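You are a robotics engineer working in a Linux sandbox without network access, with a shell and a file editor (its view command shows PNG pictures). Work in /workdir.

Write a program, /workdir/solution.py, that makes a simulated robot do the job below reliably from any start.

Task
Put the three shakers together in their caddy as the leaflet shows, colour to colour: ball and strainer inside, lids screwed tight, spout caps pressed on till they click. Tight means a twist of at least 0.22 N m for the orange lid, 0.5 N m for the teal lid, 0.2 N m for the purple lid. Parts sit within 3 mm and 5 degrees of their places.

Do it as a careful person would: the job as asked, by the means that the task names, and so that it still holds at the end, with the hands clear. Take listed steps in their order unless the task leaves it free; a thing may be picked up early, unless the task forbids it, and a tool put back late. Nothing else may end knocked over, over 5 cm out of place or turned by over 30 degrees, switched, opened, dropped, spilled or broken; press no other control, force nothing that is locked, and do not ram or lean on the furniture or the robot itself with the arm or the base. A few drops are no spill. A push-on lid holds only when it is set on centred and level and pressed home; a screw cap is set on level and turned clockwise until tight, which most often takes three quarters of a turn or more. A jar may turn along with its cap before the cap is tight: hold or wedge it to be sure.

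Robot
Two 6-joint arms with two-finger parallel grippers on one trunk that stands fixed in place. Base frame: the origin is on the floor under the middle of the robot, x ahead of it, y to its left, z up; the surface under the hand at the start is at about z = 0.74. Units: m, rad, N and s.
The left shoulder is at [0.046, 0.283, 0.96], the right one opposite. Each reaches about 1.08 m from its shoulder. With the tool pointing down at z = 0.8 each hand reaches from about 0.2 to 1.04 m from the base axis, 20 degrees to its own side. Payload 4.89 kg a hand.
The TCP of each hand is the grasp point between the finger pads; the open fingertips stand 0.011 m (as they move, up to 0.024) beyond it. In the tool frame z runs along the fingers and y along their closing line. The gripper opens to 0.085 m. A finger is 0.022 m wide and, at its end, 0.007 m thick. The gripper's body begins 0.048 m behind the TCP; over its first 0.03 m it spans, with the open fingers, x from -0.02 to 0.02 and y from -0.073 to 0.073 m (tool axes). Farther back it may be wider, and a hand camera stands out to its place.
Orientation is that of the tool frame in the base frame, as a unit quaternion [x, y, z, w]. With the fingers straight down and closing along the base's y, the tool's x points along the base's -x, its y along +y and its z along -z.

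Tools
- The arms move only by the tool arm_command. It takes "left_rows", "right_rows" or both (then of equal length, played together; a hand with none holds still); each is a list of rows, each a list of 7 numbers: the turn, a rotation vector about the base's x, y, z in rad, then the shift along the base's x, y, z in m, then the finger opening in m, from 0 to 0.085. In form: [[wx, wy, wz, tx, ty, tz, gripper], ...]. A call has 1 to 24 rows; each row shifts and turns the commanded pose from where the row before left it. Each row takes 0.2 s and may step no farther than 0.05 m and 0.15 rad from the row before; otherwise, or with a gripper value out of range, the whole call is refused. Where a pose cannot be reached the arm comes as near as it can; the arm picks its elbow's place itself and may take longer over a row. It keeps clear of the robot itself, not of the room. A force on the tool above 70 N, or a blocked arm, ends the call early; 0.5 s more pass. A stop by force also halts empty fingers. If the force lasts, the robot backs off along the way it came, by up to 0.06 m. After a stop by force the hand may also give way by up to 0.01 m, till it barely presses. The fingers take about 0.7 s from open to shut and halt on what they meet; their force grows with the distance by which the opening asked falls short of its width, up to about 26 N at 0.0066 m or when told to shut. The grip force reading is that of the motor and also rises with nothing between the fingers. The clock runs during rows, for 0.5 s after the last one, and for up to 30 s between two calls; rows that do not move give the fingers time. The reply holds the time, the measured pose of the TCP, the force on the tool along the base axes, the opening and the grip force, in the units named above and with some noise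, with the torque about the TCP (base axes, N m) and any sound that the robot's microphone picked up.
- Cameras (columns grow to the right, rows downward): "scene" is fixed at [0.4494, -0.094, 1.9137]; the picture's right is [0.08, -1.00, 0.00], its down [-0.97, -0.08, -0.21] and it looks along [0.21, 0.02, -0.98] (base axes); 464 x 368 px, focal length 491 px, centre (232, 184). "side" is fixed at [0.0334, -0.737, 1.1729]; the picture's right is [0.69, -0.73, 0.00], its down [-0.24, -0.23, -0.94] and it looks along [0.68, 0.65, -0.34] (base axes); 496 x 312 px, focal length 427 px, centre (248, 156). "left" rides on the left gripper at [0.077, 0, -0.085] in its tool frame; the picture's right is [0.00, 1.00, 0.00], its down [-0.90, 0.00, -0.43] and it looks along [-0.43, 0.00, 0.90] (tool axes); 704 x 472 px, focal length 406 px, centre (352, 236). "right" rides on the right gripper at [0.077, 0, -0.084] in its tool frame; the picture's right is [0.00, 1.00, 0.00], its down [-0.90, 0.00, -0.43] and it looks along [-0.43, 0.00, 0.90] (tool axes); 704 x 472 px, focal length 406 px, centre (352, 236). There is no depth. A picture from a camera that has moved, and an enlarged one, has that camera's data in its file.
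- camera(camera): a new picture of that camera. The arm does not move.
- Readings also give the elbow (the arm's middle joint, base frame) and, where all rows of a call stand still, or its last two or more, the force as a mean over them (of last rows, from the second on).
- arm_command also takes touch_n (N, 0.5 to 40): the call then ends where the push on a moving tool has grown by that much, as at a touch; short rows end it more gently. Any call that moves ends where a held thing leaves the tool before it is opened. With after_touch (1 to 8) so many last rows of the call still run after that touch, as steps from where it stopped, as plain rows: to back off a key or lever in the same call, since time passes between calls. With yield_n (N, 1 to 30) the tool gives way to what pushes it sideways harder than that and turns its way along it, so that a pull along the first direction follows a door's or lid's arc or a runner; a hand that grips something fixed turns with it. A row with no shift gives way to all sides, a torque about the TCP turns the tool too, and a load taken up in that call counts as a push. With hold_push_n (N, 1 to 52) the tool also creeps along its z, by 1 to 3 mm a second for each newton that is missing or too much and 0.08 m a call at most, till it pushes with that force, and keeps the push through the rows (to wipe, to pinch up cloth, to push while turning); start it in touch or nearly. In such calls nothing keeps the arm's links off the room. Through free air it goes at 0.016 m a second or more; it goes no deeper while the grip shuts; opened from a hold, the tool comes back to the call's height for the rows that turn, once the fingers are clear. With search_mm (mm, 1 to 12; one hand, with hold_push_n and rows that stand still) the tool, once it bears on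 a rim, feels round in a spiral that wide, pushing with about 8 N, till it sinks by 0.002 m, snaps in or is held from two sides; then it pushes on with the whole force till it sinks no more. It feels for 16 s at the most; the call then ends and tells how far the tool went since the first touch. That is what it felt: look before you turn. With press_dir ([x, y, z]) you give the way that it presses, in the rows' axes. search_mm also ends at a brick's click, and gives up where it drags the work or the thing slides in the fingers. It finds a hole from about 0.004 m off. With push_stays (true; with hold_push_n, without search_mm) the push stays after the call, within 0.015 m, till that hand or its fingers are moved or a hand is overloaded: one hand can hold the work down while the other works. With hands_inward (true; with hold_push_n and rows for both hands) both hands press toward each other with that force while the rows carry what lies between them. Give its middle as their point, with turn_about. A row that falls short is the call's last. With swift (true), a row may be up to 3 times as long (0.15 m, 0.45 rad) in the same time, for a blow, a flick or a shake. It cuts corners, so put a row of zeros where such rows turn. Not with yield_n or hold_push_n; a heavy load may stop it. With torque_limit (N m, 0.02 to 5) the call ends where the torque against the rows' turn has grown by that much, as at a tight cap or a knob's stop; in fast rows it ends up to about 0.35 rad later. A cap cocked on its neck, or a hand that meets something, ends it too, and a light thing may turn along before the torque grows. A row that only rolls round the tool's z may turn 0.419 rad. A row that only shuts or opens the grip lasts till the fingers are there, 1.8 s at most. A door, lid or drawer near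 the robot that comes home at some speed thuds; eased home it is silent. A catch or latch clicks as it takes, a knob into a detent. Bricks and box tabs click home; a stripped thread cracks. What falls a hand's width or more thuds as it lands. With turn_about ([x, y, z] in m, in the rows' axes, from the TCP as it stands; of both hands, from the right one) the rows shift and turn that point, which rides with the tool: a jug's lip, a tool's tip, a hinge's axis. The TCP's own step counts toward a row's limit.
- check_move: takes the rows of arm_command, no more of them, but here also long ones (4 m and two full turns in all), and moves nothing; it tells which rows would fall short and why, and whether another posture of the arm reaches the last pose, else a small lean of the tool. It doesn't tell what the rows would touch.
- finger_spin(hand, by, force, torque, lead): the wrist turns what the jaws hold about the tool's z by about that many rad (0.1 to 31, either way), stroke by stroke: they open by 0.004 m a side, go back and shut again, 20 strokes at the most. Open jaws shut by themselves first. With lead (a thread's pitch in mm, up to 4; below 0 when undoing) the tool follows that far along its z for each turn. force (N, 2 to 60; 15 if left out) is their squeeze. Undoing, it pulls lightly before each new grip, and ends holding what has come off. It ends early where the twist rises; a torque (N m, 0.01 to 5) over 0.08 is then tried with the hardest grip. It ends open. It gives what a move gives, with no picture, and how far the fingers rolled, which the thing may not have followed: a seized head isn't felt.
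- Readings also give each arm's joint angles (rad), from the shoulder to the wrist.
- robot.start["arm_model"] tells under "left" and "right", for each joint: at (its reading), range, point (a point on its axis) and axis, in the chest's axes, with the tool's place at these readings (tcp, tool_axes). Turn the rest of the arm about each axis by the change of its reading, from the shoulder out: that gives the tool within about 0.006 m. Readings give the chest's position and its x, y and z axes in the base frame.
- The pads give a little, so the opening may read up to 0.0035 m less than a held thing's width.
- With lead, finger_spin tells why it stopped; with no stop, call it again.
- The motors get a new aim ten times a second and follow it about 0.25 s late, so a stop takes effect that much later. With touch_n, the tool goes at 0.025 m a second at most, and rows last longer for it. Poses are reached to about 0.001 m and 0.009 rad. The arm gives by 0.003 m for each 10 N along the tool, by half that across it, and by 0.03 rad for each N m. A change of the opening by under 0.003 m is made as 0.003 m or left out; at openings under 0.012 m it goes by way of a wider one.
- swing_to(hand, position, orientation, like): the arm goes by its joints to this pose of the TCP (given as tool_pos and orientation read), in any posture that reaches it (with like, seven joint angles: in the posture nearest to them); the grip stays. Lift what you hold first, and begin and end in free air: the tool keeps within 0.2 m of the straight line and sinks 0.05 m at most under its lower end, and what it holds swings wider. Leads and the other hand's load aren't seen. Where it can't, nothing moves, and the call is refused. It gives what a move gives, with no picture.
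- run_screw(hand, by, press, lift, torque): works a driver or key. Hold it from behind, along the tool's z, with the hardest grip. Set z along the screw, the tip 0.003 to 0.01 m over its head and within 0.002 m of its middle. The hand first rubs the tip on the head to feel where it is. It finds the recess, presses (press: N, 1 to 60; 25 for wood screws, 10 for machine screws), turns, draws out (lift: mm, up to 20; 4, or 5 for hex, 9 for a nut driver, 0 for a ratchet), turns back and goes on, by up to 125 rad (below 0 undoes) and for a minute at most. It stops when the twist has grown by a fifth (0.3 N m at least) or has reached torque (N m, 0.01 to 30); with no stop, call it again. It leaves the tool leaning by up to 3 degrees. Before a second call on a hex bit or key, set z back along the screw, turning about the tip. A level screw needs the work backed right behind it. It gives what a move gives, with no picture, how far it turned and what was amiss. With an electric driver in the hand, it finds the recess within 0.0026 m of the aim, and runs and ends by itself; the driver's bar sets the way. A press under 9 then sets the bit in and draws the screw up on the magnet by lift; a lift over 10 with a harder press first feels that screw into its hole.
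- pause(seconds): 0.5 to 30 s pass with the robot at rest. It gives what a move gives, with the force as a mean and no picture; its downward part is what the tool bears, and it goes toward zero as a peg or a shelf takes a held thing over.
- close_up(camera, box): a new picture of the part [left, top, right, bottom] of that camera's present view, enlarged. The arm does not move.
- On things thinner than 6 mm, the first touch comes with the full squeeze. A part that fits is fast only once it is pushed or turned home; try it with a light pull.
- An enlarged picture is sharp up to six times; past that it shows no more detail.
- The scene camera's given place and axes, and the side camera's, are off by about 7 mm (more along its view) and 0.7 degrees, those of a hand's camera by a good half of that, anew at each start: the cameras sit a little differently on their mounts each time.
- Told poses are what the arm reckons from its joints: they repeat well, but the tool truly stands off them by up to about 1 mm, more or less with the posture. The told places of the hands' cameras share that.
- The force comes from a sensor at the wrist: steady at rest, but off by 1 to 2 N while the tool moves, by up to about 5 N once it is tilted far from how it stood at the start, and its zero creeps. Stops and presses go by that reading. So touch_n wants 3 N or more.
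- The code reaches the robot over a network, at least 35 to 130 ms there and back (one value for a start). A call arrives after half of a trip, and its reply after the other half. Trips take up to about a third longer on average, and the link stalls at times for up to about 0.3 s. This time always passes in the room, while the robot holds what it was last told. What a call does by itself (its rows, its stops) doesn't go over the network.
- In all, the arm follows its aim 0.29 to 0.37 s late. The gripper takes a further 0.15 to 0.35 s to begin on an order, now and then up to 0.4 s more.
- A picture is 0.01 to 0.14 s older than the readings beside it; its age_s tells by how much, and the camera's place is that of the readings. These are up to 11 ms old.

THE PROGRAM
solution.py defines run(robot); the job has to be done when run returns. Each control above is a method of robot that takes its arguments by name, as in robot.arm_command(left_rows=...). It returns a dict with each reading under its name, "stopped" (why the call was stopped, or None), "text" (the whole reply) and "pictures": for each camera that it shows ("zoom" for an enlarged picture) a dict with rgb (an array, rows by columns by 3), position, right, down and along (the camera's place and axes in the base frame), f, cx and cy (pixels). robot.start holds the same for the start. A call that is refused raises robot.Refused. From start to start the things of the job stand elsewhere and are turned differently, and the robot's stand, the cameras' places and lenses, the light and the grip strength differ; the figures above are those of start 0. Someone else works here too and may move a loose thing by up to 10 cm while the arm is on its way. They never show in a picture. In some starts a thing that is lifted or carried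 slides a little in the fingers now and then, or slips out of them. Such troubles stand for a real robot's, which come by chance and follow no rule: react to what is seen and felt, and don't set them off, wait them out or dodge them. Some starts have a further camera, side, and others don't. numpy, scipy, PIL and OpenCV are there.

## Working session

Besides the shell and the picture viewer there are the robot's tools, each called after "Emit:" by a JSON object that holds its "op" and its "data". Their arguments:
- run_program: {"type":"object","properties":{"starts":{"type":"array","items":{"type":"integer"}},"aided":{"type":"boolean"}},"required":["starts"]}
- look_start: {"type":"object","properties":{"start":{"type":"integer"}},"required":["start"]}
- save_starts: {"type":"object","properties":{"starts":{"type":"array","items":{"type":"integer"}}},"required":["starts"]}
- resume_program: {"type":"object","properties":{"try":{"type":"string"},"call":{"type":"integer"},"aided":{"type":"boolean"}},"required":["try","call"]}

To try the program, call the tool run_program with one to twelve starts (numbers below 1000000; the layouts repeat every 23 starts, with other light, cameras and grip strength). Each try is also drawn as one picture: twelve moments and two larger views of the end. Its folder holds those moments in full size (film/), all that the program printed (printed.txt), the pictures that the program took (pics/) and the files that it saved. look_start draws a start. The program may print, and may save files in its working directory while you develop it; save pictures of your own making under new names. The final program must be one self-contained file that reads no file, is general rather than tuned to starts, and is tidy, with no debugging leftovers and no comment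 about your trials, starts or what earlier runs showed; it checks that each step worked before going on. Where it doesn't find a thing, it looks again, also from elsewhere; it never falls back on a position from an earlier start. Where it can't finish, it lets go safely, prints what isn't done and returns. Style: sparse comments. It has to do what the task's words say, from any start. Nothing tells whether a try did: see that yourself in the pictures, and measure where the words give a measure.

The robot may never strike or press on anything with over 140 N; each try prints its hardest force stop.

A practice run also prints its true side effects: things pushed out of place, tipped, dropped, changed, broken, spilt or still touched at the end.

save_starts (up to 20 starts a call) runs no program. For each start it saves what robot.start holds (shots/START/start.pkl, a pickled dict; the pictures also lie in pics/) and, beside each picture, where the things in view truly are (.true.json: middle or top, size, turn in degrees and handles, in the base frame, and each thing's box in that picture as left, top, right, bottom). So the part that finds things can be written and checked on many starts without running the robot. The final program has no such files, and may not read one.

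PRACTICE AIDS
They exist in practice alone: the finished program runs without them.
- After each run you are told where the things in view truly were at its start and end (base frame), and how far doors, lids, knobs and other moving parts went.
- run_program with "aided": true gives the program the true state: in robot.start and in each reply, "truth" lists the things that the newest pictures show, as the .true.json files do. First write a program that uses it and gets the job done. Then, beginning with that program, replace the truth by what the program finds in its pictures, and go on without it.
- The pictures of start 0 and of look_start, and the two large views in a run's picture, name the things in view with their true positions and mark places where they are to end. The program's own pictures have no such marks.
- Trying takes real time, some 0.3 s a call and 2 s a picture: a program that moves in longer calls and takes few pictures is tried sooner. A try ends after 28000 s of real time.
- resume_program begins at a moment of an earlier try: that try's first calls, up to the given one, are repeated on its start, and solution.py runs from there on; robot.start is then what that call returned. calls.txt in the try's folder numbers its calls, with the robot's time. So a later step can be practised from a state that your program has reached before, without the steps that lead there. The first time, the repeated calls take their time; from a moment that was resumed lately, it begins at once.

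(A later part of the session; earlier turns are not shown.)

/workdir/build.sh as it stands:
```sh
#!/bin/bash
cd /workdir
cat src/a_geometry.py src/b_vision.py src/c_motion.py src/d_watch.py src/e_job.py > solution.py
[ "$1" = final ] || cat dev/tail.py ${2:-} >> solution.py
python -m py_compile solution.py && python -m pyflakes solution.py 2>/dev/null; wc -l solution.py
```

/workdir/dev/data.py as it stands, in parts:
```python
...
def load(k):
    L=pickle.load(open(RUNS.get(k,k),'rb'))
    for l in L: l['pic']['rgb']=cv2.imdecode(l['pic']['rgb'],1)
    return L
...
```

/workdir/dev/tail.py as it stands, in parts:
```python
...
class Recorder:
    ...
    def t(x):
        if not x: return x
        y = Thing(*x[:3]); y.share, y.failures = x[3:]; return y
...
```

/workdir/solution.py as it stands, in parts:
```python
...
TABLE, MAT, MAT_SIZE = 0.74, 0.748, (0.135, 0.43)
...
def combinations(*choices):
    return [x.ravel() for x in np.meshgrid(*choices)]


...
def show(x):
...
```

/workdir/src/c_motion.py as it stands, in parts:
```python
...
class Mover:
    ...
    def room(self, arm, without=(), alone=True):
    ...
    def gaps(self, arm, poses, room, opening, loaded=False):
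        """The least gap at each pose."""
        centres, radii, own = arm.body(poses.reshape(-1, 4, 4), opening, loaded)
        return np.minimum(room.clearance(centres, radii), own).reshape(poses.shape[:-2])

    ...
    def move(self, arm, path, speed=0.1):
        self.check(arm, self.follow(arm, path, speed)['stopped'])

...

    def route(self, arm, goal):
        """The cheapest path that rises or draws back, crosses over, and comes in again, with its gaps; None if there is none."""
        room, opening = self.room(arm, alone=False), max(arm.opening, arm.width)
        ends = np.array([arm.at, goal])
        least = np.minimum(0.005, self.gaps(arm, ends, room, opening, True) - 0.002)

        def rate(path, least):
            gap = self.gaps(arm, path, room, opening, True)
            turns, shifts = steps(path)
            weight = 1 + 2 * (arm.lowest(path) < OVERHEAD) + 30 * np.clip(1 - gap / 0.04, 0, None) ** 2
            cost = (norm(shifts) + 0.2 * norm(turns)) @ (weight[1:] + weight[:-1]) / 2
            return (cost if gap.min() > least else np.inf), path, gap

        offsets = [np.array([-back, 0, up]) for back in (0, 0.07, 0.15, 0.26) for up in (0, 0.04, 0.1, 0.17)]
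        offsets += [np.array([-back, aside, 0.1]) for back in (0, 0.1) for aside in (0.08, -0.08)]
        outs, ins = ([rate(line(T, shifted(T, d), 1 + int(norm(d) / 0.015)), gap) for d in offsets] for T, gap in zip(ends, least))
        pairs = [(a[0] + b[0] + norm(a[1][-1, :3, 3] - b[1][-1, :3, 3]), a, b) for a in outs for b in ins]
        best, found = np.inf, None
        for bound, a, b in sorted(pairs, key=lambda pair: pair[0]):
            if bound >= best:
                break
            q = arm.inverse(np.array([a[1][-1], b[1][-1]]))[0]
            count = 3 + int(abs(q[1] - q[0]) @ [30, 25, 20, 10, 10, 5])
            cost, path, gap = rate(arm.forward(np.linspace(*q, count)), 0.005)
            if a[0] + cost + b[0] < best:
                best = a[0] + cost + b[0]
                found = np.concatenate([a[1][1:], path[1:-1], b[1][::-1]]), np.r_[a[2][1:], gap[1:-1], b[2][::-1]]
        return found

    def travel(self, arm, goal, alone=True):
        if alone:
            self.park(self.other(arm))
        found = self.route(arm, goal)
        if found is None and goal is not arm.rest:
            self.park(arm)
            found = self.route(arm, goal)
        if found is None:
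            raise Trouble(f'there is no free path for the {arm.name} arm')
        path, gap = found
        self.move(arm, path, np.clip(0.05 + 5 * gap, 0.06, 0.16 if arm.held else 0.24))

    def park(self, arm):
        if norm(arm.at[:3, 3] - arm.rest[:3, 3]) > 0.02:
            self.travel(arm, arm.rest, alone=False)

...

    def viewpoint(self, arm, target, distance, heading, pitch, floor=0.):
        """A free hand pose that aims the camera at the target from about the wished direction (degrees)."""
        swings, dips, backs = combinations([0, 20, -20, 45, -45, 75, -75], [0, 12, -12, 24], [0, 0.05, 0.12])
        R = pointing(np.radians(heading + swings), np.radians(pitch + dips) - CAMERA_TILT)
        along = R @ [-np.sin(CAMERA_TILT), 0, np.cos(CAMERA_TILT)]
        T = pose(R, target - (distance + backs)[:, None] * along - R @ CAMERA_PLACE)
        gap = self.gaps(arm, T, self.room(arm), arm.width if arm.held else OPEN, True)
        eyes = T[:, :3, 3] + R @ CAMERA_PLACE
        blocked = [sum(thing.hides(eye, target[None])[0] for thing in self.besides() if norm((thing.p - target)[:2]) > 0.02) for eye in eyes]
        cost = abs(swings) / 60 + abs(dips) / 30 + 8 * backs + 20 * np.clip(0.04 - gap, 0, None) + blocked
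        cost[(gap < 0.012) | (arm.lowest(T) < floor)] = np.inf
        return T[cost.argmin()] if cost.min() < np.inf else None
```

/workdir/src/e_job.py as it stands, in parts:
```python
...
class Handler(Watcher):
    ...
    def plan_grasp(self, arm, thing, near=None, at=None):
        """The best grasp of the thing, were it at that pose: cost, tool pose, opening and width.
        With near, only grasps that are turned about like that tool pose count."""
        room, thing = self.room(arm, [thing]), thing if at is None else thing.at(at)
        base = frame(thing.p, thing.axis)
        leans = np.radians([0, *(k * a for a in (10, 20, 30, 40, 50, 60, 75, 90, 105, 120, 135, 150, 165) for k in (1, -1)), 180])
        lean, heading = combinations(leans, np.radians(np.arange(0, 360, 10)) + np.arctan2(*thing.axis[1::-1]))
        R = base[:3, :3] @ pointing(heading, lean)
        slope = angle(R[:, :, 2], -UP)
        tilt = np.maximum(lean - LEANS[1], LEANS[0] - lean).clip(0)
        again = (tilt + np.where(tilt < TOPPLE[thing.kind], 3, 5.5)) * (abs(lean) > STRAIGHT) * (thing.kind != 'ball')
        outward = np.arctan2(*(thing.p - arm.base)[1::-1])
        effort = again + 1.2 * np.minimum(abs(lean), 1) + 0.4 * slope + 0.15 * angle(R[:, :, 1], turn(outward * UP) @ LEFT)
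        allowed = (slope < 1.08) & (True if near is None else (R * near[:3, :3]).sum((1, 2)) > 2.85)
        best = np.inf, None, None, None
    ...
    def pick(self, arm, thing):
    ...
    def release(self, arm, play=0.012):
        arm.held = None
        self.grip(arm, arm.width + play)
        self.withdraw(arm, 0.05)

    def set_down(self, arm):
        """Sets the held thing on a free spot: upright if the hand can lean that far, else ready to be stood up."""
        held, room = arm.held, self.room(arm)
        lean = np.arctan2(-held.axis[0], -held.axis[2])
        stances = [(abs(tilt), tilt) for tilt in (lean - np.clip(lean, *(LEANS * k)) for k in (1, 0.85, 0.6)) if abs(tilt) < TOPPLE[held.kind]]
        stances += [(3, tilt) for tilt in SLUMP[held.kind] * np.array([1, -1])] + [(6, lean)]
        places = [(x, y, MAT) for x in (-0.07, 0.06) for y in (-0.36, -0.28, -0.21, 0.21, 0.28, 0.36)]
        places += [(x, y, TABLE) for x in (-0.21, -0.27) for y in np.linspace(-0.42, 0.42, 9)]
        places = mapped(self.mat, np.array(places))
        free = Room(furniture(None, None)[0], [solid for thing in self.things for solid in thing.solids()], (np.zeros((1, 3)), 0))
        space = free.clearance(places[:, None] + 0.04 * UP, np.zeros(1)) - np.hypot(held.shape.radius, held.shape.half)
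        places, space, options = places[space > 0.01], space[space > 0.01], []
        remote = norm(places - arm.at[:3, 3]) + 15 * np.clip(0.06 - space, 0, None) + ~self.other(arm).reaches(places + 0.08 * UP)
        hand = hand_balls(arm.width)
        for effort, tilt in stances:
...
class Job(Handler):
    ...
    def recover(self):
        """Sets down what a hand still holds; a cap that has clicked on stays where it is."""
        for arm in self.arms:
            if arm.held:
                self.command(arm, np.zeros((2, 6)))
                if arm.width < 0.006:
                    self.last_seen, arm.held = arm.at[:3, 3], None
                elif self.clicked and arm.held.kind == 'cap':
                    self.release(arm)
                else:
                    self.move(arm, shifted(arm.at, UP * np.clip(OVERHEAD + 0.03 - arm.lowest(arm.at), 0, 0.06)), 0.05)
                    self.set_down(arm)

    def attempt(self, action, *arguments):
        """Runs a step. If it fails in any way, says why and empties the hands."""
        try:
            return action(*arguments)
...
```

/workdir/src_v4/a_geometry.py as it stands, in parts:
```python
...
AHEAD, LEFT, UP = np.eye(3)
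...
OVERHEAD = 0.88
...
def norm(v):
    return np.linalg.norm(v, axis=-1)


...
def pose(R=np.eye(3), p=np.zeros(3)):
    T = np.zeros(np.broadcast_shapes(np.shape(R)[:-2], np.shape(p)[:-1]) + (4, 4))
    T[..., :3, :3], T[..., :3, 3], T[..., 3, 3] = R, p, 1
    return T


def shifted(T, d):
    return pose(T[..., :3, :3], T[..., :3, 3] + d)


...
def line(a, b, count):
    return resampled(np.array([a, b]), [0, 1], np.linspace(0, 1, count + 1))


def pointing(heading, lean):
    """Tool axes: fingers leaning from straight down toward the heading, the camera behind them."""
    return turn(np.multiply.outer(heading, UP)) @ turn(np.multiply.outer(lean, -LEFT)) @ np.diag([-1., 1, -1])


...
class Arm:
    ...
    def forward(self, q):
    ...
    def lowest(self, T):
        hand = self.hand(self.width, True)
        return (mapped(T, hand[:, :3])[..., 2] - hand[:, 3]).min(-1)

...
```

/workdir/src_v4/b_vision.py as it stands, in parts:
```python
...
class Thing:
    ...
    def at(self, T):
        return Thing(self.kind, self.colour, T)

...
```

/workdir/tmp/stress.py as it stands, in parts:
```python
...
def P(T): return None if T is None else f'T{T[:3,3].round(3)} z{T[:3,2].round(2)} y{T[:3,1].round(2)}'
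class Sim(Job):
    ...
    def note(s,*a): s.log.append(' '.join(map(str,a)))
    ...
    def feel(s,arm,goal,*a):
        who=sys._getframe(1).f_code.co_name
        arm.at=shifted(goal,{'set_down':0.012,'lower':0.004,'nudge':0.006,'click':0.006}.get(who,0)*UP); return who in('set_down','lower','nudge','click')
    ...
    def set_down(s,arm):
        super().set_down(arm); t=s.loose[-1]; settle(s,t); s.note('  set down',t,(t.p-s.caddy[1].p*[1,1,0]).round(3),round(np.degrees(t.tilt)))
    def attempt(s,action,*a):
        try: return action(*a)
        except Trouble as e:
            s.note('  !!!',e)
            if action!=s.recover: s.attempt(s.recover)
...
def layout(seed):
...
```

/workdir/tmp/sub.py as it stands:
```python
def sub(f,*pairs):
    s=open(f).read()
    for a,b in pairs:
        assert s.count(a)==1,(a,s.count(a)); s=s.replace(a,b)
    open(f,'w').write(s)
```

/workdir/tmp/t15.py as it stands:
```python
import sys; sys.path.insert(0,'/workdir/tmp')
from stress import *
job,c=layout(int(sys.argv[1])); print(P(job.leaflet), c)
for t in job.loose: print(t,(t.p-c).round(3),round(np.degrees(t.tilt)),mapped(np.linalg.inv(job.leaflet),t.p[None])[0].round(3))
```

```bash
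cd /workdir && cat > tmp/t16.py <<'EOF'
import sys; sys.path.insert(0,'/workdir/tmp')
from stress import *
for seed,name,rel in ((104,'purple cup',(0.234,0.382)),(132,'white strainer',(0.26,0.265)),(140,'teal cup',(0.274,0.25)),(111,'teal cup',(0.287,0.251)),(121,'white strainer',(0.308,0.252)),(139,'purple cap',(0.296,-0.246)),(145,'white strainer',(0.3,0.262))):
    job,c=layout(seed); t=min(job.loose,key=lambda t:norm((t.p-c)[:2]-rel)); job.loose=[t]; arm=job.left if rel[1]>0 else job.right
    job.pick(arm,t); room=job.room(arm,alone=False)
    print(seed,t,P(arm.at),'gap',job.gaps(arm,arm.at[None],room,arm.width,True).round(4))
    for d in ((0,0,.17),(0,.08*arm.side,.1),(-.1,.08*arm.side,.1),(-.22,.08*arm.side,.1),(-.26,0,0),(-.26,0,.1),(0,.08*arm.side,0),(0,0,-.06)):
        print('   ',d,(1000*job.gaps(arm,line(arm.at,shifted(arm.at,np.array(d)),8),room,arm.width,True)).round().astype(int))
    goal=pose(pointing(0.,0.),c+[0.03,0,0.93]); print('   route',job.route(arm,goal) is not None, job.route(arm,arm.rest) is not None)
EOF
export OMP_NUM_THREADS=1 OPENBLAS_NUM_THREADS=1; python tmp/t16.py
```

```text
104 purple cup T[0.929 0.362 0.898] z[ 0.  0. -1.] y[0. 1. 0.] gap [0.0217]
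    (0, 0, 0.17) [   22     0   -21   -42   -63 -1000 -1000 -1000 -1000]
    (0, 0.08, 0.1) [   22     9    -3   -16   -28   -41   -53   -66 -1000]
    (-0.1, 0.08, 0.1) [ 22   9  -3 -16 -28 -39 -34 -22  -9]
    (-0.22, 0.08, 0.1) [ 22   9  -3  -7   7  29  56  83 111]
    (-0.26, 0, 0) [ 22  22  22  33  53  78 105 134 148]
    (-0.26, 0, 0.1) [ 22   9  -2   3  25  54  86 118 139]
    (0, 0.08, 0) [22 22 22 22 22 22 22 22 22]
    (0, 0, -0.06) [ 22  29  37  44  52  42  12 -18 -48]
   route True True
132 white strainer T[0.86  0.3   0.839] z[-0.22 -0.26 -0.94] y[-0.77  0.64  0.  ] gap [0.0082]
    (0, 0, 0.17) [  8   0  -9 -12  -7 -19 -40 -61 -76]
    (0, 0.08, 0.1) [  8   9  13   7  -2 -11 -18 -24 -28]
    (-0.1, 0.08, 0.1) [ 8  2  9 23 34 34 22 10 -3]
    (-0.22, 0.08, 0.1) [ 8  0 21 49 47 35 25 26 38]
    (-0.26, 0, 0) [  8 -10   4  28  54  82 106 116 113]
    (-0.26, 0, 0.1) [  8 -10  14  45  47  37  38  51  73]
    (0, 0.08, 0) [  8  15  16   7  -2 -11 -18 -24 -28]
    (0, 0, -0.06) [8 8 8 8 8 8 8 5 0]
   route False False
140 teal cup T[0.919 0.234 0.901] z[-0.   -0.5  -0.87] y[ 1. -0.  0.] gap [0.0064]
    (0, 0, 0.17) [    6     0    -4    -9   -31   -52   -73 -1000 -1000]
    (0, 0.08, 0.1) [  6  11  18  17   4  -8 -21 -33 -46]
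    (-0.1, 0.08, 0.1) [  6   8  17  17   4  -8 -21 -33 -44]
    (-0.22, 0.08, 0.1) [ 6  7 18 17  6  9 24 46 71]
    (-0.26, 0, 0) [  6  -3  -1   5  25  51  77 104  98]
    (-0.26, 0, 0.1) [  6  -3  -1  17  14  28  51  80 111]
    (0, 0.08, 0) [ 6 14 23 21 21 21 21 21 21]
    (0, 0, -0.06) [  6   9  12  15  15  15  12 -18 -48]
   route False False
111 teal cup T[0.884 0.086 0.912] z[-0.12 -0.32 -0.94] y[-0.94  0.34  0.  ] gap [-0.0083]
    (0, 0, 0.17) [   -8   -11 -1000 -1000 -1000 -1000 -1000 -1000 -1000]
    (0, 0.08, 0.1) [   -8    -1    -1   -14   -26   -39 -1000 -1000 -1000]
    (-0.1, 0.08, 0.1) [ -8  -1  -1 -14 -26 -39 -51 -64 -76]
    (-0.22, 0.08, 0.1) [ -8  -1  -1 -14 -26 -39 -29  -2  25]
    (-0.26, 0, 0) [ -8 -11 -11   7  24  27  41  63  89]
    (-0.26, 0, 0.1) [ -8 -11  -5 -14 -26 -27   1  33  65]
    (0, 0.08, 0) [ -8   1  10   7  -1  -9 -16 -21 -24]
    (0, 0, -0.06) [ -8  -6  -4  -1   2   5   8 -18 -48]
   route False False
121 white strainer T[0.95  0.138 0.839] z[ 0.12 -0.32 -0.94] y[0.94 0.34 0.  ] gap [0.0084]
    (0, 0, 0.17) [    8     2    -1    -1     5    -9   -30 -1000 -1000]
    (0, 0.08, 0.1) [ 8 13 21 29 31 27 22 10 -3]
    (-0.1, 0.08, 0.1) [ 8 11 21 35 45 35 22 10 -3]
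    (-0.22, 0.08, 0.1) [ 8 11 29 34 48 44 50 63 81]
    (-0.26, 0, 0) [  8   1  15   6  14  35  60  87 107]
    (-0.26, 0, 0.1) [  8   2   8   6  31  58  72  93 119]
    (0, 0.08, 0) [ 8 17 25 35 31 27 24 20 18]
    (0, 0, -0.06) [ 8 10 11 13 16 17 18 18  0]
   route False False
139 purple cap T[ 0.941 -0.266  0.828] z[ 0.  0. -1.] y[-0.17  0.98  0.  ] gap [0.0078]
    (0, 0, 0.17) [    8     7    -2    -9 -1000 -1000 -1000 -1000 -1000]
    (0, -0.08, 0.1) [ 8 16 19 25 32 30 17  5 -8]
    (-0.1, -0.08, 0.1) [ 8  9 12 20 34 30 17  5 -8]
    (-0.22, -0.08, 0.1) [ 8  3 13 38 42 33 32 42 59]
    (-0.26, 0, 0) [  8  -5  -6  14  34  57  80 103  98]
    (-0.26, 0, 0.1) [ 8 -7  3 27 43 42 52 71 97]
    (0, -0.08, 0) [ 8 18 28 35 43 52 61 61 53]
    (0, 0, -0.06) [  8   8   8   8   8   8   8   7 -23]
   route False False
145 white strainer T[0.945 0.149 0.839] z[-0.   -0.34 -0.94] y[ 1. -0.  0.] gap [0.0028]
    (0, 0, 0.17) [    3    -4 -1000 -1000 -1000 -1000 -1000 -1000 -1000]
    (0, 0.08, 0.1) [    3     7    11     6     1    -3    -5    -5 -1000]
    (-0.1, 0.08, 0.1) [ 3  1  6 19 36 35 22 10 -3]
    (-0.22, 0.08, 0.1) [ 3 -3 15 20 35 36 34 42 58]
    (-0.26, 0, 0) [  3 -12  -1  -3  -3  21  48  75 102]
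    (-0.26, 0, 0.1) [  3 -13   7  -4  18  44  52  70  94]
    (0, 0.08, 0) [ 3 11 12  6  1 -3 -5 -5 -5]
    (0, 0, -0.06) [3 3 3 3 3 3 3 4 0]
   route False False
```

```bash
cd /workdir && cat tmp/s0.txt tmp/s1.txt | grep -c ok; cat tmp/s0.txt tmp/s1.txt | grep -v "hidden 0 $" | awk '$1>149' | cut -c1-260; cat > tmp/e1.py <<'EOF'
import sys; sys.path.insert(0,'/workdir/tmp')
from sub import sub
sub('src/c_motion.py',
('''    def route(self, arm, goal):
        """The cheapest path that rises or draws back, crosses over, and comes in again, with its gaps; None if there is none."""
''','''    def route(self, arm, goal, asides=(0,)):
        """The cheapest path that steps aside, rises or draws back, crosses over, and comes in again, with its gaps; or None."""
'''),
("""        offsets = [np.array([-back, 0, up]) for back in (0, 0.07, 0.15, 0.26) for up in (0, 0.04, 0.1, 0.17)]
        offsets += [np.array([-back, aside, 0.1]) for back in (0, 0.1) for aside in (0.08, -0.08)]
        outs, ins = ([rate(line(T, shifted(T, d), 1 + int(norm(d) / 0.015)), gap) for d in offsets] for T, gap in zip(ends, least))
""", """        ways = [np.vstack([np.linspace([0, 0, 0], [0, aside, 0], 3 * bool(aside), endpoint=False),
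                           np.linspace([0, aside, 0], [-back, aside, up], 2 + int(np.hypot(back, up) / 0.015))])
                for aside, back, up in itertools.product(asides, (0, 0.07, 0.15, 0.26), (0, 0.04, 0.1, 0.17))]
        outs, ins = ([rate(shifted(T, way), gap) for way in ways] for T, gap in zip(ends, least))
"""),
("""        found = self.route(arm, goal)
        if found is None and goal is not arm.rest:
            self.park(arm)
            found = self.route(arm, goal)
""", """        found = self.route(arm, goal) or self.route(arm, goal, (0, 0.035, -0.035))
        if found is None and goal is not arm.rest:
            self.park(arm)
            found = self.route(arm, goal, (0, 0.035, -0.035))
"""),
("""    def viewpoint(""", '''    def rise(self, arm, by):
        """Lifts the hand by up to so much, as far as the furniture leaves room."""
        path = line(arm.at, shifted(arm.at, by * UP), 6)
        gap = self.gaps(arm, path, self.room(arm, self.things), arm.width)
        self.move(arm, path[np.minimum.accumulate(gap) > min(gap[0], 0.003) - 0.002], 0.05)

    def viewpoint('''))
sub('src/e_job.py',
("self.move(arm, shifted(arm.at, UP * np.clip(OVERHEAD + 0.03 - arm.lowest(arm.at), 0, 0.06)), 0.05)", "self.rise(arm, np.clip(OVERHEAD + 0.03 - arm.lowest(arm.at), 0, 0.06))"))
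sub('tmp/t16.py',("job.route(arm,goal) is not None, job.route(arm,arm.rest) is not None","job.route(arm,goal) is not None, job.route(arm,goal,(0,.035,-.035)) is not None"),("    for d in (","    for d in () and ("))
EOF
python tmp/e1.py; export OMP_NUM_THREADS=1 OPENBLAS_NUM_THREADS=1; python tmp/t16.py
```

```text
56
104 purple cup T[0.929 0.362 0.898] z[ 0.  0. -1.] y[0. 1. 0.] gap [0.0217]
   route True True
132 white strainer T[0.86  0.3   0.839] z[-0.22 -0.26 -0.94] y[-0.77  0.64  0.  ] gap [0.0082]
   route False False
140 teal cup T[0.919 0.234 0.901] z[-0.   -0.5  -0.87] y[ 1. -0.  0.] gap [0.0064]
   route False True
111 teal cup T[0.884 0.086 0.912] z[-0.12 -0.32 -0.94] y[-0.94  0.34  0.  ] gap [-0.0083]
   route False True
121 white strainer T[0.95  0.138 0.839] z[ 0.12 -0.32 -0.94] y[0.94 0.34 0.  ] gap [0.0084]
   route False True
139 purple cap T[ 0.941 -0.266  0.828] z[ 0.  0. -1.] y[-0.17  0.98  0.  ] gap [0.0078]
   route False True
145 white strainer T[0.945 0.149 0.839] z[-0.   -0.34 -0.94] y[ 1. -0.  0.] gap [0.0028]
   route False True
```

```bash
cd /workdir && cat > tmp/e1.py <<'EOF'
import sys; sys.path.insert(0,'/workdir/tmp')
from sub import sub
sub('src/c_motion.py',
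("def route(self, arm, goal, asides=(0,)):", "def route(self, arm, goal, margin=0.005, asides=(0,)):"),
("least = np.minimum(0.005, self.gaps", "least = np.minimum(margin, self.gaps"),
("rate(arm.forward(np.linspace(*q, count)), 0.005)", "rate(arm.forward(np.linspace(*q, count)), margin)"),
("""        found = self.route(arm, goal) or self.route(arm, goal, (0, 0.035, -0.035))
        if found is None and goal is not arm.rest:
            self.park(arm)
            found = self.route(arm, goal, (0, 0.035, -0.035))
""", """        tight = 0.002, np.linspace(-0.04, 0.04, 5)
        found = self.route(arm, goal) or self.route(arm, goal, *tight)
        if found is None and goal is not arm.rest:
            self.park(arm)
            found = self.route(arm, goal, *tight)
"""))
sub('tmp/t16.py',("job.route(arm,goal,(0,.035,-.035))","job.route(arm,goal,.002,np.linspace(-.04,.04,5))"))
EOF
python tmp/e1.py; export OMP_NUM_THREADS=1 OPENBLAS_NUM_THREADS=1; time python tmp/t16.py; cat tmp/s0.txt tmp/s1.txt | grep -c ok; cat tmp/s0.txt tmp/s1.txt | grep -v "hidden 0 $" | awk '$1>149' | cut -c1-260
```

```text
104 purple cup T[0.929 0.362 0.898] z[ 0.  0. -1.] y[0. 1. 0.] gap [0.0217]
   route True True
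132 white strainer T[0.86  0.3   0.839] z[-0.22 -0.26 -0.94] y[-0.77  0.64  0.  ] gap [0.0082]
   route False True
140 teal cup T[0.919 0.234 0.901] z[-0.   -0.5  -0.87] y[ 1. -0.  0.] gap [0.0064]
   route False True
111 teal cup T[0.884 0.086 0.912] z[-0.12 -0.32 -0.94] y[-0.94  0.34  0.  ] gap [-0.0083]
   route False True
121 white strainer T[0.95  0.138 0.839] z[ 0.12 -0.32 -0.94] y[0.94 0.34 0.  ] gap [0.0084]
   route False True
139 purple cap T[ 0.941 -0.266  0.828] z[ 0.  0. -1.] y[-0.17  0.98  0.  ] gap [0.0078]
   route False True
145 white strainer T[0.945 0.149 0.839] z[-0.   -0.34 -0.94] y[ 1. -0.  0.] gap [0.0028]
   route False True
58
161 [ 0.645 -0.02 ] ok  71s setdowns 2 hidden 0 {'there is no free path for the left arm': 1}
real	0m40.845s
user	0m26.994s
sys	0m0.215s
```

```bash
cd /workdir && pkill -f stress.py; cat > tmp/e1.py <<'EOF'
import sys; sys.path.insert(0,'/workdir/tmp')
from sub import sub
sub('src/e_job.py',
('''"""Sets down what a hand still holds; a cap that has clicked on stays where it is."""''',
 '''"""Sets down what a hand still holds, straight below if it gets nowhere else. A cap that has clicked on stays."""'''),
("""                    self.release(arm)
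                else:
""", """                    self.release(arm)
                elif arm.held.failures:
                    self.feel(arm, shifted(arm.at, UP * (TABLE - arm.lowest(arm.at))), 3.5)
                    self.last_seen = arm.at[:3, 3]
                    self.release(arm)
                else:
                    arm.held.failures += 1
"""))
EOF
python tmp/e1.py; cat > tmp/flip.py <<'EOF'

FORCED, STANCE = [], []
_work = Job.work
def work(self):
    def flip(kind, colour, plan):
        for lean, tilt in plan:
            thing = next(t for t in self.loose if (t.kind, t.colour) == (kind, colour))
            FORCED[:], STANCE[:] = [lean, -lean], []
            arm = min(self.arms, key=lambda a: self.plan_grasp(a, thing)[0])
            self.pick(arm, thing)
            FORCED[:], STANCE[:] = [], [(2.5, np.radians(k * tilt)) for k in (1, -1)]
            self.set_down(arm); STANCE[:] = []
    for job in (('lid', 'purple', ((50, 90), (135, 148))), ('lid', 'teal', ((50, 90),)), ('cap', 'orange', ((50, 90), (135, 180)))):
        self.attempt(flip, *job); FORCED[:], STANCE[:] = [], []
    note('=== flipped'); print('flipped', [show(t) for t in self.loose if t.tilt > .5])
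    _work(self)
Job.work = work
EOF
./build.sh dev tmp/flip.py; python - <<'EOF'
import sys; sys.path.insert(0,'/workdir/tmp')
from sub import sub
sub('solution.py',("        lean, heading = combinations(leans,","        if FORCED: leans = np.radians(FORCED)\n        lean, heading = combinations(leans,"),
("        places = [(x, y, MAT) for x in (-0.07","        stances = STANCE or stances\n        places = [(x, y, MAT) for x in (-0.07"))
EOF
export OMP_NUM_THREADS=1 OPENBLAS_NUM_THREADS=1; nohup python tmp/stress.py 'range(200,260)' > tmp/s0.txt 2>&1 &
```

```text
1641 solution.py
```

Emit:
{"op": "run_program", "data": {"starts": [1013,1025,1027], "aided": true}}

```text
start 1013: the program ran to its end; ended at 1329 s after 722 calls; force stops 0; side effects: none; picture: runs/026_start1013/film.png
truly, at the start (base frame, m): shaker caddy middle [0.645, 0.03, 0.766], turned -90.0 degrees; orange shaker cup middle [0.437, 0.372, 0.766], turned 81.0 degrees; mixing ball middle [0.739, -0.368, 0.763], turned 68.0 degrees; white strainer middle [0.654, 0.302, 0.759], turned -113.0 degrees; teal shaker cup middle [0.544, 0.512, 0.795], turned 155.0 degrees; mixing ball middle [0.622, -0.427, 0.755], turned 36.0 degrees; white strainer middle [0.513, 0.198, 0.756], turned -67.0 degrees; purple shaker cup middle [0.491, 0.103, 0.795], turned 176.0 degrees; mixing ball middle [0.536, -0.153, 0.763], turned -94.0 degrees; white strainer middle [0.9, 0.34, 0.751], turned 167.0 degrees; orange lid middle [0.927, -0.314, 0.762], turned -90.0 degrees; orange spout cap middle [0.523, -0.409, 0.753], turned 160.0 degrees; teal lid middle [0.404, -0.134, 0.762], turned -174.0 degrees; teal spout cap middle [0.791, -0.329, 0.757], turned 2.0 degrees; purple lid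 middle [0.724, -0.22, 0.77], turned -136.0 degrees; purple spout cap middle [0.435, -0.258, 0.749], turned 158.0 degrees
truly, at the end (base frame, m): shaker caddy middle [0.645, 0.029, 0.766], turned -90.0 degrees; orange shaker cup middle [0.646, 0.125, 0.809], turned 82.0 degrees; mixing ball middle [0.646, -0.072, 0.773], turned -82.0 degrees; white strainer middle [0.647, -0.066, 0.867], turned 106.0 degrees; teal shaker cup middle [0.647, 0.03, 0.809], turned -57.0 degrees; mixing ball middle [0.649, 0.024, 0.773], turned -70.0 degrees; white strainer middle [0.646, 0.124, 0.867], turned 174.0 degrees; purple shaker cup middle [0.647, -0.066, 0.809], turned 62.0 degrees; mixing ball middle [0.644, 0.122, 0.773], turned 88.0 degrees; white strainer middle [0.646, 0.029, 0.867], turned 6.0 degrees; orange lid middle [0.646, 0.125, 0.874], turned -65.0 degrees; orange spout cap middle [0.646, 0.125, 0.893], turned 95.0 degrees; teal lid middle [0.647, 0.03, 0.875], turned -122.0 degrees; teal spout cap middle [0.647, 0.03, 0.893], turned -8.0 degrees; purple lid middle [0.647, -0.066, 0.874], turned 172.0 degrees; purple spout cap middle [0.647, -0.066, 0.893], turned 131.0 degrees
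there is no room to grasp the purple lid
there is no room to grasp the orange cap
flipped ['<orange cup [0.4377 0.3713 0.766 ] tilt 88.4 sh 0.82 err [ 0.7 -0.7 -0. ] ttilt 89>', '<purple lid [ 0.7206 -0.1795  0.7789] tilt 90.2 sh 0.78>', '<teal lid [ 0.39   -0.0756  0.7705] tilt 89.7 sh 0.00 err [ 4.  -0.6 -0.5] ttilt 90>', '<orange cap [ 0.3766 -0.3767  0.7528] tilt 87.7 sh 0.68 err [ 3.6 -3.7 -0.2] ttilt 87>']
orange shaker: done, lid tight at 0.71 N m
teal shaker: done, lid tight at 0.90 N m
purple shaker: done, lid tight at 0.86 N m
[sim 1329 s, calls 723, pictures 144, real 1641 s, cpu 117 s]

start 1025: the program ran to its end; ended at 1389 s after 717 calls; force stops 0; side effects: none; picture: runs/026_start1025/film.png
truly, at the start (base frame, m): shaker caddy middle [0.595, -0.17, 0.766], turned -90.0 degrees; orange shaker cup middle [0.487, 0.255, 0.803], turned -23.0 degrees; mixing ball middle [0.684, -0.657, 0.755], turned -106.0 degrees; white strainer middle [0.582, 0.222, 0.759], turned -42.0 degrees; teal shaker cup middle [0.692, 0.307, 0.795], turned 163.0 degrees; mixing ball middle [0.687, -0.363, 0.763], turned -10.0 degrees; white strainer middle [0.483, -0.055, 0.759], turned -133.0 degrees; purple shaker cup middle [0.843, 0.172, 0.795], turned 119.0 degrees; mixing ball middle [0.55, -0.586, 0.763], turned 30.0 degrees; white strainer middle [0.655, 0.089, 0.759], turned -60.0 degrees; orange lid middle [0.471, -0.593, 0.767], turned -12.0 degrees; orange spout cap middle [0.672, -0.402, 0.757], turned 69.0 degrees; teal lid middle [0.877, -0.428, 0.762], turned -137.0 degrees; teal spout cap middle [0.496, -0.34, 0.757], turned 54.0 degrees; purple lid middle [0.502, -0.221, 0.77], turned 98.0 degrees; purple spout cap middle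 [0.79, -0.47, 0.749], turned -35.0 degrees
truly, at the end (base frame, m): shaker caddy middle [0.596, -0.171, 0.766], turned -90.0 degrees; orange shaker cup middle [0.596, -0.075, 0.809], turned -155.0 degrees; mixing ball middle [0.599, -0.081, 0.773], turned 132.0 degrees; white strainer middle [0.596, -0.267, 0.867], turned -157.0 degrees; teal shaker cup middle [0.596, -0.172, 0.809], turned -14.0 degrees; mixing ball middle [0.6, -0.177, 0.773], turned -124.0 degrees; white strainer middle [0.595, -0.075, 0.867], turned 125.0 degrees; purple shaker cup middle [0.596, -0.267, 0.809], turned 21.0 degrees; mixing ball middle [0.596, -0.268, 0.773], turned -105.0 degrees; white strainer middle [0.595, -0.172, 0.867], turned 173.0 degrees; orange lid middle [0.596, -0.075, 0.874], turned 48.0 degrees; orange spout cap middle [0.596, -0.075, 0.893], turned 145.0 degrees; teal lid middle [0.596, -0.172, 0.875], turned 28.0 degrees; teal spout cap middle [0.596, -0.172, 0.893], turned 45.0 degrees; purple lid middle [0.596, -0.267, 0.874], turned -99.0 degrees; purple spout cap middle [0.596, -0.267, 0.893], turned -35.0 degrees
there is no room to grasp the orange cap
flipped ['<white strainer [0.4615 0.0922 0.7602] tilt 41.1 sh 0.64>', '<purple lid [ 0.34   -0.1717  0.7644] tilt 148.0 sh 0.00 err [-0.   0.3  1.4] ttilt 149>', '<teal lid [ 0.3398 -0.3808  0.7713] tilt 90.0 sh 0.00 err [-0.2  3.2  0.3] ttilt 90>', '<orange cap [ 0.3841 -0.2679  0.7534] tilt 90.0 sh 0.72 err [0.1 1.1 0.4] ttilt 87>']
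there is no room to grasp the purple lid
there is no room to grasp the purple lid
orange shaker: done, lid tight at 0.64 N m
teal shaker: done, lid tight at 0.89 N m
purple shaker: done, lid tight at 0.74 N m
[sim 1389 s, calls 718, pictures 147, real 1710 s, cpu 129 s]

start 1027: the program ran to its end; ended at 1281 s after 697 calls; force stops 0; side effects: none; picture: runs/026_start1027/film.png
truly, at the start (base frame, m): shaker caddy middle [0.645, -0.02, 0.766], turned -90.0 degrees; orange shaker cup middle [0.645, 0.467, 0.795], turned 100.0 degrees; mixing ball middle [0.661, -0.213, 0.763], turned 147.0 degrees; white strainer middle [0.51, 0.135, 0.756], turned -79.0 degrees; teal shaker cup middle [0.903, 0.247, 0.795], turned 43.0 degrees; mixing ball middle [0.525, -0.439, 0.763], turned 54.0 degrees; white strainer middle [0.539, 0.284, 0.759], turned -50.0 degrees; purple shaker cup middle [0.533, 0.022, 0.803], turned -89.0 degrees; mixing ball middle [0.815, -0.391, 0.755], turned -31.0 degrees; white strainer middle [0.641, 0.313, 0.759], turned -91.0 degrees; orange lid middle [0.657, -0.514, 0.762], turned 117.0 degrees; orange spout cap middle [0.738, -0.116, 0.757], turned -51.0 degrees; teal lid middle [0.58, -0.25, 0.77], turned -171.0 degrees; teal spout cap middle [0.448, -0.167, 0.749], turned 18.0 degrees; purple lid middle [0.527, -0.11, 0.77], turned 108.0 degrees; purple spout cap middle [0.87, -0.332, 0.749], turned -48.0 degrees
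truly, at the end (base frame, m): shaker caddy middle [0.646, -0.021, 0.766], turned -90.0 degrees; orange shaker cup middle [0.646, 0.074, 0.809], turned -49.0 degrees; mixing ball middle [0.649, -0.117, 0.773], turned -59.0 degrees; white strainer middle [0.646, 0.073, 0.867], turned 162.0 degrees; teal shaker cup middle [0.647, -0.021, 0.809], turned -117.0 degrees; mixing ball middle [0.65, -0.022, 0.773], turned -93.0 degrees; white strainer middle [0.647, -0.021, 0.867], turned -179.0 degrees; purple shaker cup middle [0.647, -0.116, 0.809], turned 167.0 degrees; mixing ball middle [0.646, 0.073, 0.773], turned -176.0 degrees; white strainer middle [0.647, -0.116, 0.867], turned 137.0 degrees; orange lid middle [0.646, 0.074, 0.874], turned 159.0 degrees; orange spout cap middle [0.647, 0.074, 0.893], turned -61.0 degrees; teal lid middle [0.647, -0.021, 0.875], turned -144.0 degrees; teal spout cap middle [0.647, -0.021, 0.893], turned -14.0 degrees; purple lid middle [0.647, -0.116, 0.874], turned -88.0 degrees; purple spout cap middle [0.647, -0.116, 0.893], turned -78.0 degrees
the fingers missed the orange cap
flipped ['<purple lid [ 0.39   -0.0192  0.764 ] tilt 148.2 sh 0.00 err [ 0.  -0.2  1. ] ttilt 149>', '<teal lid [ 0.589  -0.3004  0.7792] tilt 90.3 sh 0.00 err [0.  4.6 0.2] ttilt 90>']
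orange shaker: done, lid tight at 0.68 N m
teal shaker: done, lid tight at 0.89 N m
purple shaker: done, lid tight at 0.71 N m
[sim 1281 s, calls 698, pictures 162, real 1562 s, cpu 115 s]
```

```bash
cd /workdir && ./build.sh >/dev/null; awk '/=== flipped/{f=1} f' runs/026_start1025/trace.txt | grep -n "pick\|set_down\|nudge\|!!!\|HEARD" | cut -c1-190 | sed -n 1,60p; grep -B14 -A3 "missed the orange cap" runs/026_start1027/trace.txt | cut -c1-190; cat tmp/s0.txt | cut -c1-200
```

```text
3: 118  279.1   pick left <orange cup [0.4882 0.2579 0.7984] tilt 0.3 sh 0.75 err [ 1.2  2.9 -4.6] ttilt 0>
23: 139  318.3   pick left <teal cup [0.6933 0.3066 0.7961] tilt 2.5 sh 0.77 err [ 1.3 -0.4  1.1] ttilt 0>
42: 160  357.4   pick left <purple cup [0.8459 0.1713 0.7953] tilt 2.6 sh 0.76 err [ 2.9 -0.7  0.3] ttilt 0>
61: 181  397.9   pick right <yellow ball [ 0.6842 -0.6576  0.7554] tilt 0.0 sh 0.81 err [ 0.2 -0.6  0.4] ttilt 0>
74: 199  440.1      HEARD : thud
79: 203  444.9   pick right <yellow ball [ 0.687  -0.3631  0.7634] tilt 0.0 sh 0.77 err [ 0.  -0.1  0.4] ttilt 67>
92: 219  477.0      HEARD : thud
97: 223  482.1   pick right <yellow ball [ 0.5546 -0.5888  0.757 ] tilt 0.0 sh 0.83 err [ 4.6 -2.8 -6. ] ttilt 0>
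110: 239  512.4      HEARD : thud
115: 243  517.2   pick left <white strainer [0.5832 0.2208 0.7598] tilt 0.0 sh 0.94 err [ 1.2 -1.2  0.8] ttilt 0>
134: 264  557.9   pick left <white strainer [0.6548 0.0884 0.7593] tilt 0.8 sh 0.95 err [-0.2 -0.6  0.3] ttilt 0>
153: 284  590.5   pick left <white strainer [ 0.4864 -0.053   0.7578] tilt 0.6 sh 0.92 err [ 3.4  2.  -1.2] ttilt 0>
172: 304  622.5   pick right <orange lid [ 0.4715 -0.5929  0.7677] tilt 9.7 sh 0.87 err [0.5 0.1 0.7] ttilt 10>
191: 325  663.8   pick right <teal lid [ 0.3398 -0.3808  0.7713] tilt 90.0 sh 0.00 err [-0.2  3.2  0.3] ttilt 90>
196: 336  686.0   set_down right
200: 342  701.4   pick right <teal lid [ 0.3409 -0.3807  0.763 ] tilt 0.0 sh 0.00 err [-0.1  0.3  1. ] ttilt 0>
219: 364  745.4   pick right <purple lid [ 0.34   -0.1717  0.7644] tilt 148.0 sh 0.00 err [-0.   0.3  1.4] ttilt 149>
224: 375  769.0   set_down right
228: 381  784.1   pick right <purple lid [ 0.34   -0.1715  0.7619] tilt 0.0 sh 0.00>
233: 386  794.3     nudge right <purple lid [ 0.3786 -0.1848  0.7467] tilt 179.8 sh 0.82 err [ -0.4   0.2 -15.3] ttilt 0>
234: 386  794.3     !!! there is no room to grasp the purple lid
236: 386  794.3   pick right <purple lid [ 0.3786 -0.1848  0.7627] tilt 0.0 sh 0.83 err [-0.4  0.2  0.7] ttilt 0>
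240: 390  808.8     nudge right <purple lid [ 0.3788 -0.1848  0.7626] tilt 0.0 sh 0.84 err [-0.2  0.2  0.6] ttilt 0>
242: 397  832.1     !!! there is no room to grasp the purple lid
244: 397  832.1   pick right <purple lid [ 0.3961 -0.1748  0.7626] tilt 0.0 sh 0.84 err [-15.9  -8.8   0.6] ttilt 0>
333: 613 1184.2   pick right <teal cap [ 0.4975 -0.3413  0.7578] tilt 0.0 sh 0.88 err [ 1.5 -1.3  0.8] ttilt 0>
348: 634 1226.0        HEARD : snap
354: 640 1234.3   pick right <purple cap [ 0.7903 -0.4707  0.7491] tilt 0.0 sh 0.89 err [ 0.3 -0.7  0.1] ttilt 0>
369: 659 1268.5        HEARD : snap
375: 665 1276.5   pick right <orange cap [ 0.3838 -0.2687  0.7531] tilt 87.7 sh 0.72 err [-0.2  0.3  0.1] ttilt 87>
383: 684 1319.8   set_down right
387: 690 1335.5   pick right <orange cap [ 0.3997 -0.2756  0.7487] tilt 0.0 sh 0.00 err [ 0.7  0.4 -0.3] ttilt 0>
402: 710 1376.0        HEARD : snap
  56  119.0   forget <purple lid [ 0.3846 -0.0053  0.7707] tilt 90.2 sh 0.78 err [-0.4 -0.3  0.7] ttilt 90>
  57  120.7 set_down right
  60  128.3      STOP stopped in row 9 (right hand): the force on the tool changed by as much as was asked; the commanded pose now l
  62  131.1 pick right <teal lid [ 0.5796 -0.2514  0.7694] tilt 0.4 sh 0.85 err [-0.4 -1.4 -0.6] ttilt 0>
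  62  131.1   study right <teal lid [ 0.5796 -0.2514  0.7694] tilt 0.4 sh 0.85 err [-0.4 -1.4 -0.6] ttilt 0>
  67  139.7     id 2 <teal lid [ 0.5797 -0.2504  0.7706] tilt 0.3 sh 0.84 err [-0.3 -0.4  0.6] ttilt 0> lead 85
  67  139.7     = <teal lid [ 0.5797 -0.2504  0.7706] tilt 0.3 sh 0.84 err [-0.3 -0.4  0.6] ttilt 0>
  73  152.9   forget <teal lid [ 0.5796 -0.2504  0.7707] tilt 0.0 sh 0.84 err [-0.4 -1.4 -0.3] ttilt 0>
  74  154.6 set_down right
  77  165.2      STOP stopped in row 9 (right hand): the force on the tool changed by as much as was asked; the commanded pose now l
  79  168.0 pick right <orange cap [ 0.7411 -0.1182  0.752 ] tilt 1.8 sh 0.89 err [ 3.1 -2.2 -5. ] ttilt 0>
  79  168.0   study right <orange cap [ 0.7411 -0.1182  0.752 ] tilt 1.8 sh 0.89 err [ 3.1 -2.2 -5. ] ttilt 0>
  84  177.9     id 2 <orange cap [ 0.7378 -0.1166  0.7569] tilt 1.2 sh 0.85 err [-0.2 -0.6 -0.1] ttilt 0> lead 14
  84  177.9     = <orange cap [ 0.7378 -0.1166  0.7569] tilt 1.2 sh 0.85 err [-0.2 -0.6 -0.1] ttilt 0>
  92  197.3   !!! the fingers missed the orange cap
  92  197.3 === flipped
  92  197.3 add cup [orange, teal, purple]
  92  197.3   confirm right orange cup
200 [ 0.645 -0.02 ] ok  51s setdowns 3 hidden 0 
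201 [ 0.745 -0.07 ] ok  51s setdowns 3 hidden 0 
202 [ 0.595 -0.07 ] FAIL {'purple': ['ball']} 251s setdowns 1 hidden 0 {'there is no room to grasp the yellow ball': 16}
203 [ 0.695 -0.12 ] ok  57s setdowns 2 hidden 0 
204 [0.645 0.03 ] ok  46s setdowns 0 hidden 0 
205 [ 0.745 -0.12 ] ok  51s setdowns 3 hidden 0 
206 [ 0.695 -0.07 ] ok  73s setdowns 2 hidden 0 
207 [ 0.595 -0.07 ] ok  59s setdowns 0 hidden 0 
208 [ 0.745 -0.02 ] ok  58s setdowns 2 hidden 0 
209 [ 0.595 -0.02 ] ok  54s setdowns 5 hidden 0 
210 [ 0.695 -0.02 ] ok  44s setdowns 1 hidden 0 
211 [ 0.645 -0.12 ] ok  47s setdowns 2 hidden 0 
212 [ 0.645 -0.12 ] ok  35s setdowns 0 hidden 0 
213 [ 0.645 -0.02 ] ok  50s setdowns 0 hidden 0 
214 [ 0.595 -0.07 ] ok  43s setdowns 0 hidden 0 
215 [ 0.745 -0.17 ] ok  44s setdowns 1 hidden 0 
216 [ 0.745 -0.02 ] ok  42s setdowns 1 hidden 0 
217 [ 0.695 -0.02 ] ok  40s setdowns 1 hidden 0 
218 [ 0.745 -0.02 ] ok  41s setdowns 1 hidden 0 
219 [ 0.645 -0.12 ] ok  39s setdowns 1 hidden 0 
220 [ 0.695 -0.17 ] ok  78s setdowns 2 hidden 0 
221 [ 0.645 -0.12 ] ok  46s setdowns 1 hidden 0 
222 [ 0.595 -0.02 ] ok  37s setdowns 2 hidden 0 
223 [ 0.695 -0.07 ] ok  42s setdowns 1 hidden 0 
224 [ 0.645 -0.12 ] ok  39s setdowns 0 hidden 0 
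225 [ 0.645 -0.07 ] ok  38s setdowns 1 hidden 0 
226 [ 0.645 -0.02 ] ok  37s setdowns 0 hidden 0 
227 [ 0.645 -0.07 ] ok  41s setdowns 1 hidden 0 
228 [ 0.645 -0.07 ] ok  65s setdowns 0 hidden 0 
229 [0.695 0.03 ] ok  38s setdowns 0 hidden 0 
230 [ 0.545 -0.07 ] ok  50s setdowns 0 hidden 0 
231 [0.645 0.03 ] ok  45s setdowns 1 hidden 0 
232 [ 0.645 -0.02 ] ok  49s setdowns 2 hidden 0 
233 [ 0.595 -0.02 ] ok  45s setdowns 0 hidden 0 
```

```bash
cd /workdir && grep -m1 -B1 "nudge" tmp/stress/202.txt; python tmp/t15.py 202 | grep -v "cup\|strainer"; python - <<'EOF'
import pickle,numpy as np
L=pickle.load(open('/workdir/runs/026_start1027/log.pkl','rb'))
for k in range(84,94):
    n,kw,r=L[k]; t=[x for x in r.get('truth') or [] if x['name']=='orange spout cap']
    print(k,n,np.round(r.get('right_tool_pos',0),3),r.get('right_gripper_width'),r.get('stopped'),t and (t[0]['centre'],t[0]['tilt']))
for k in range(94,len(L)):
    t=[x for x in L[k][2].get('truth') or [] if x['name']=='orange spout cap']
    if t: print(k,t[0]['centre'],t[0]['tilt']); break
EOF
```

```text
study right yellow ball [ 0.231 -0.225  0.755] 0
  nudge [0. 0. 0.]
T[ 0.781 -0.086  0.   ] z[0. 0. 1.] y[-0.06  1.    0.  ] [ 0.595 -0.07   0.   ]
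yellow ball [ 0.274 -0.495  0.755] 0 [ 0.057 -0.483  0.755]
yellow ball [ 0.052 -0.333  0.763] 0 [-0.153 -0.308  0.763]
yellow ball [ 0.231 -0.225  0.755] 0 [ 0.031 -0.212  0.755]
orange lid [0.128 0.025 0.77 ] 0 [-0.055  0.044  0.771]
teal lid [ 0.034 -0.456  0.762] 0 [-0.179 -0.429  0.763]
purple lid [-0.206  0.271  0.762] 0 [-0.373  0.311  0.763]
orange cap [ 0.308 -0.224  0.749] 0 [ 0.109 -0.215  0.749]
teal cap [-0.154 -0.008  0.749] 0 [-0.339  0.03   0.749]
purple cap [ 0.104 -0.196  0.757] 0 [-0.093 -0.174  0.757]
84 camera 0 None None ([0.738, -0.116, 0.757], 0)
85 arm_command [ 0.71  -0.086  0.856] 0.042 None ([0.738, -0.116, 0.757], 0)
86 arm_command [ 0.741 -0.05   0.82 ] 0.042 None ([0.738, -0.116, 0.757], 0)
87 camera 0 None None ([0.738, -0.116, 0.757], 0)
88 arm_command [ 0.736 -0.06   0.811] 0.042 None ([0.752, -0.166, 0.757], 0)
89 arm_command [ 0.737 -0.103  0.775] 0.042 None ([0.763, -0.204, 0.757], 0)
90 arm_command [ 0.737 -0.103  0.775] 0.0 None ([0.763, -0.204, 0.757], 0)
91 arm_command [ 0.737 -0.103  0.775] 0.0412 None ([0.763, -0.204, 0.757], 0)
92 arm_command [ 0.735 -0.056  0.814] 0.0412 None ([0.763, -0.204, 0.757], 0)
93 arm_command [0.606 0.074 0.907] 0.0412 None ([0.763, -0.204, 0.757], 0)
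94 [0.763, -0.204, 0.757] 0
```

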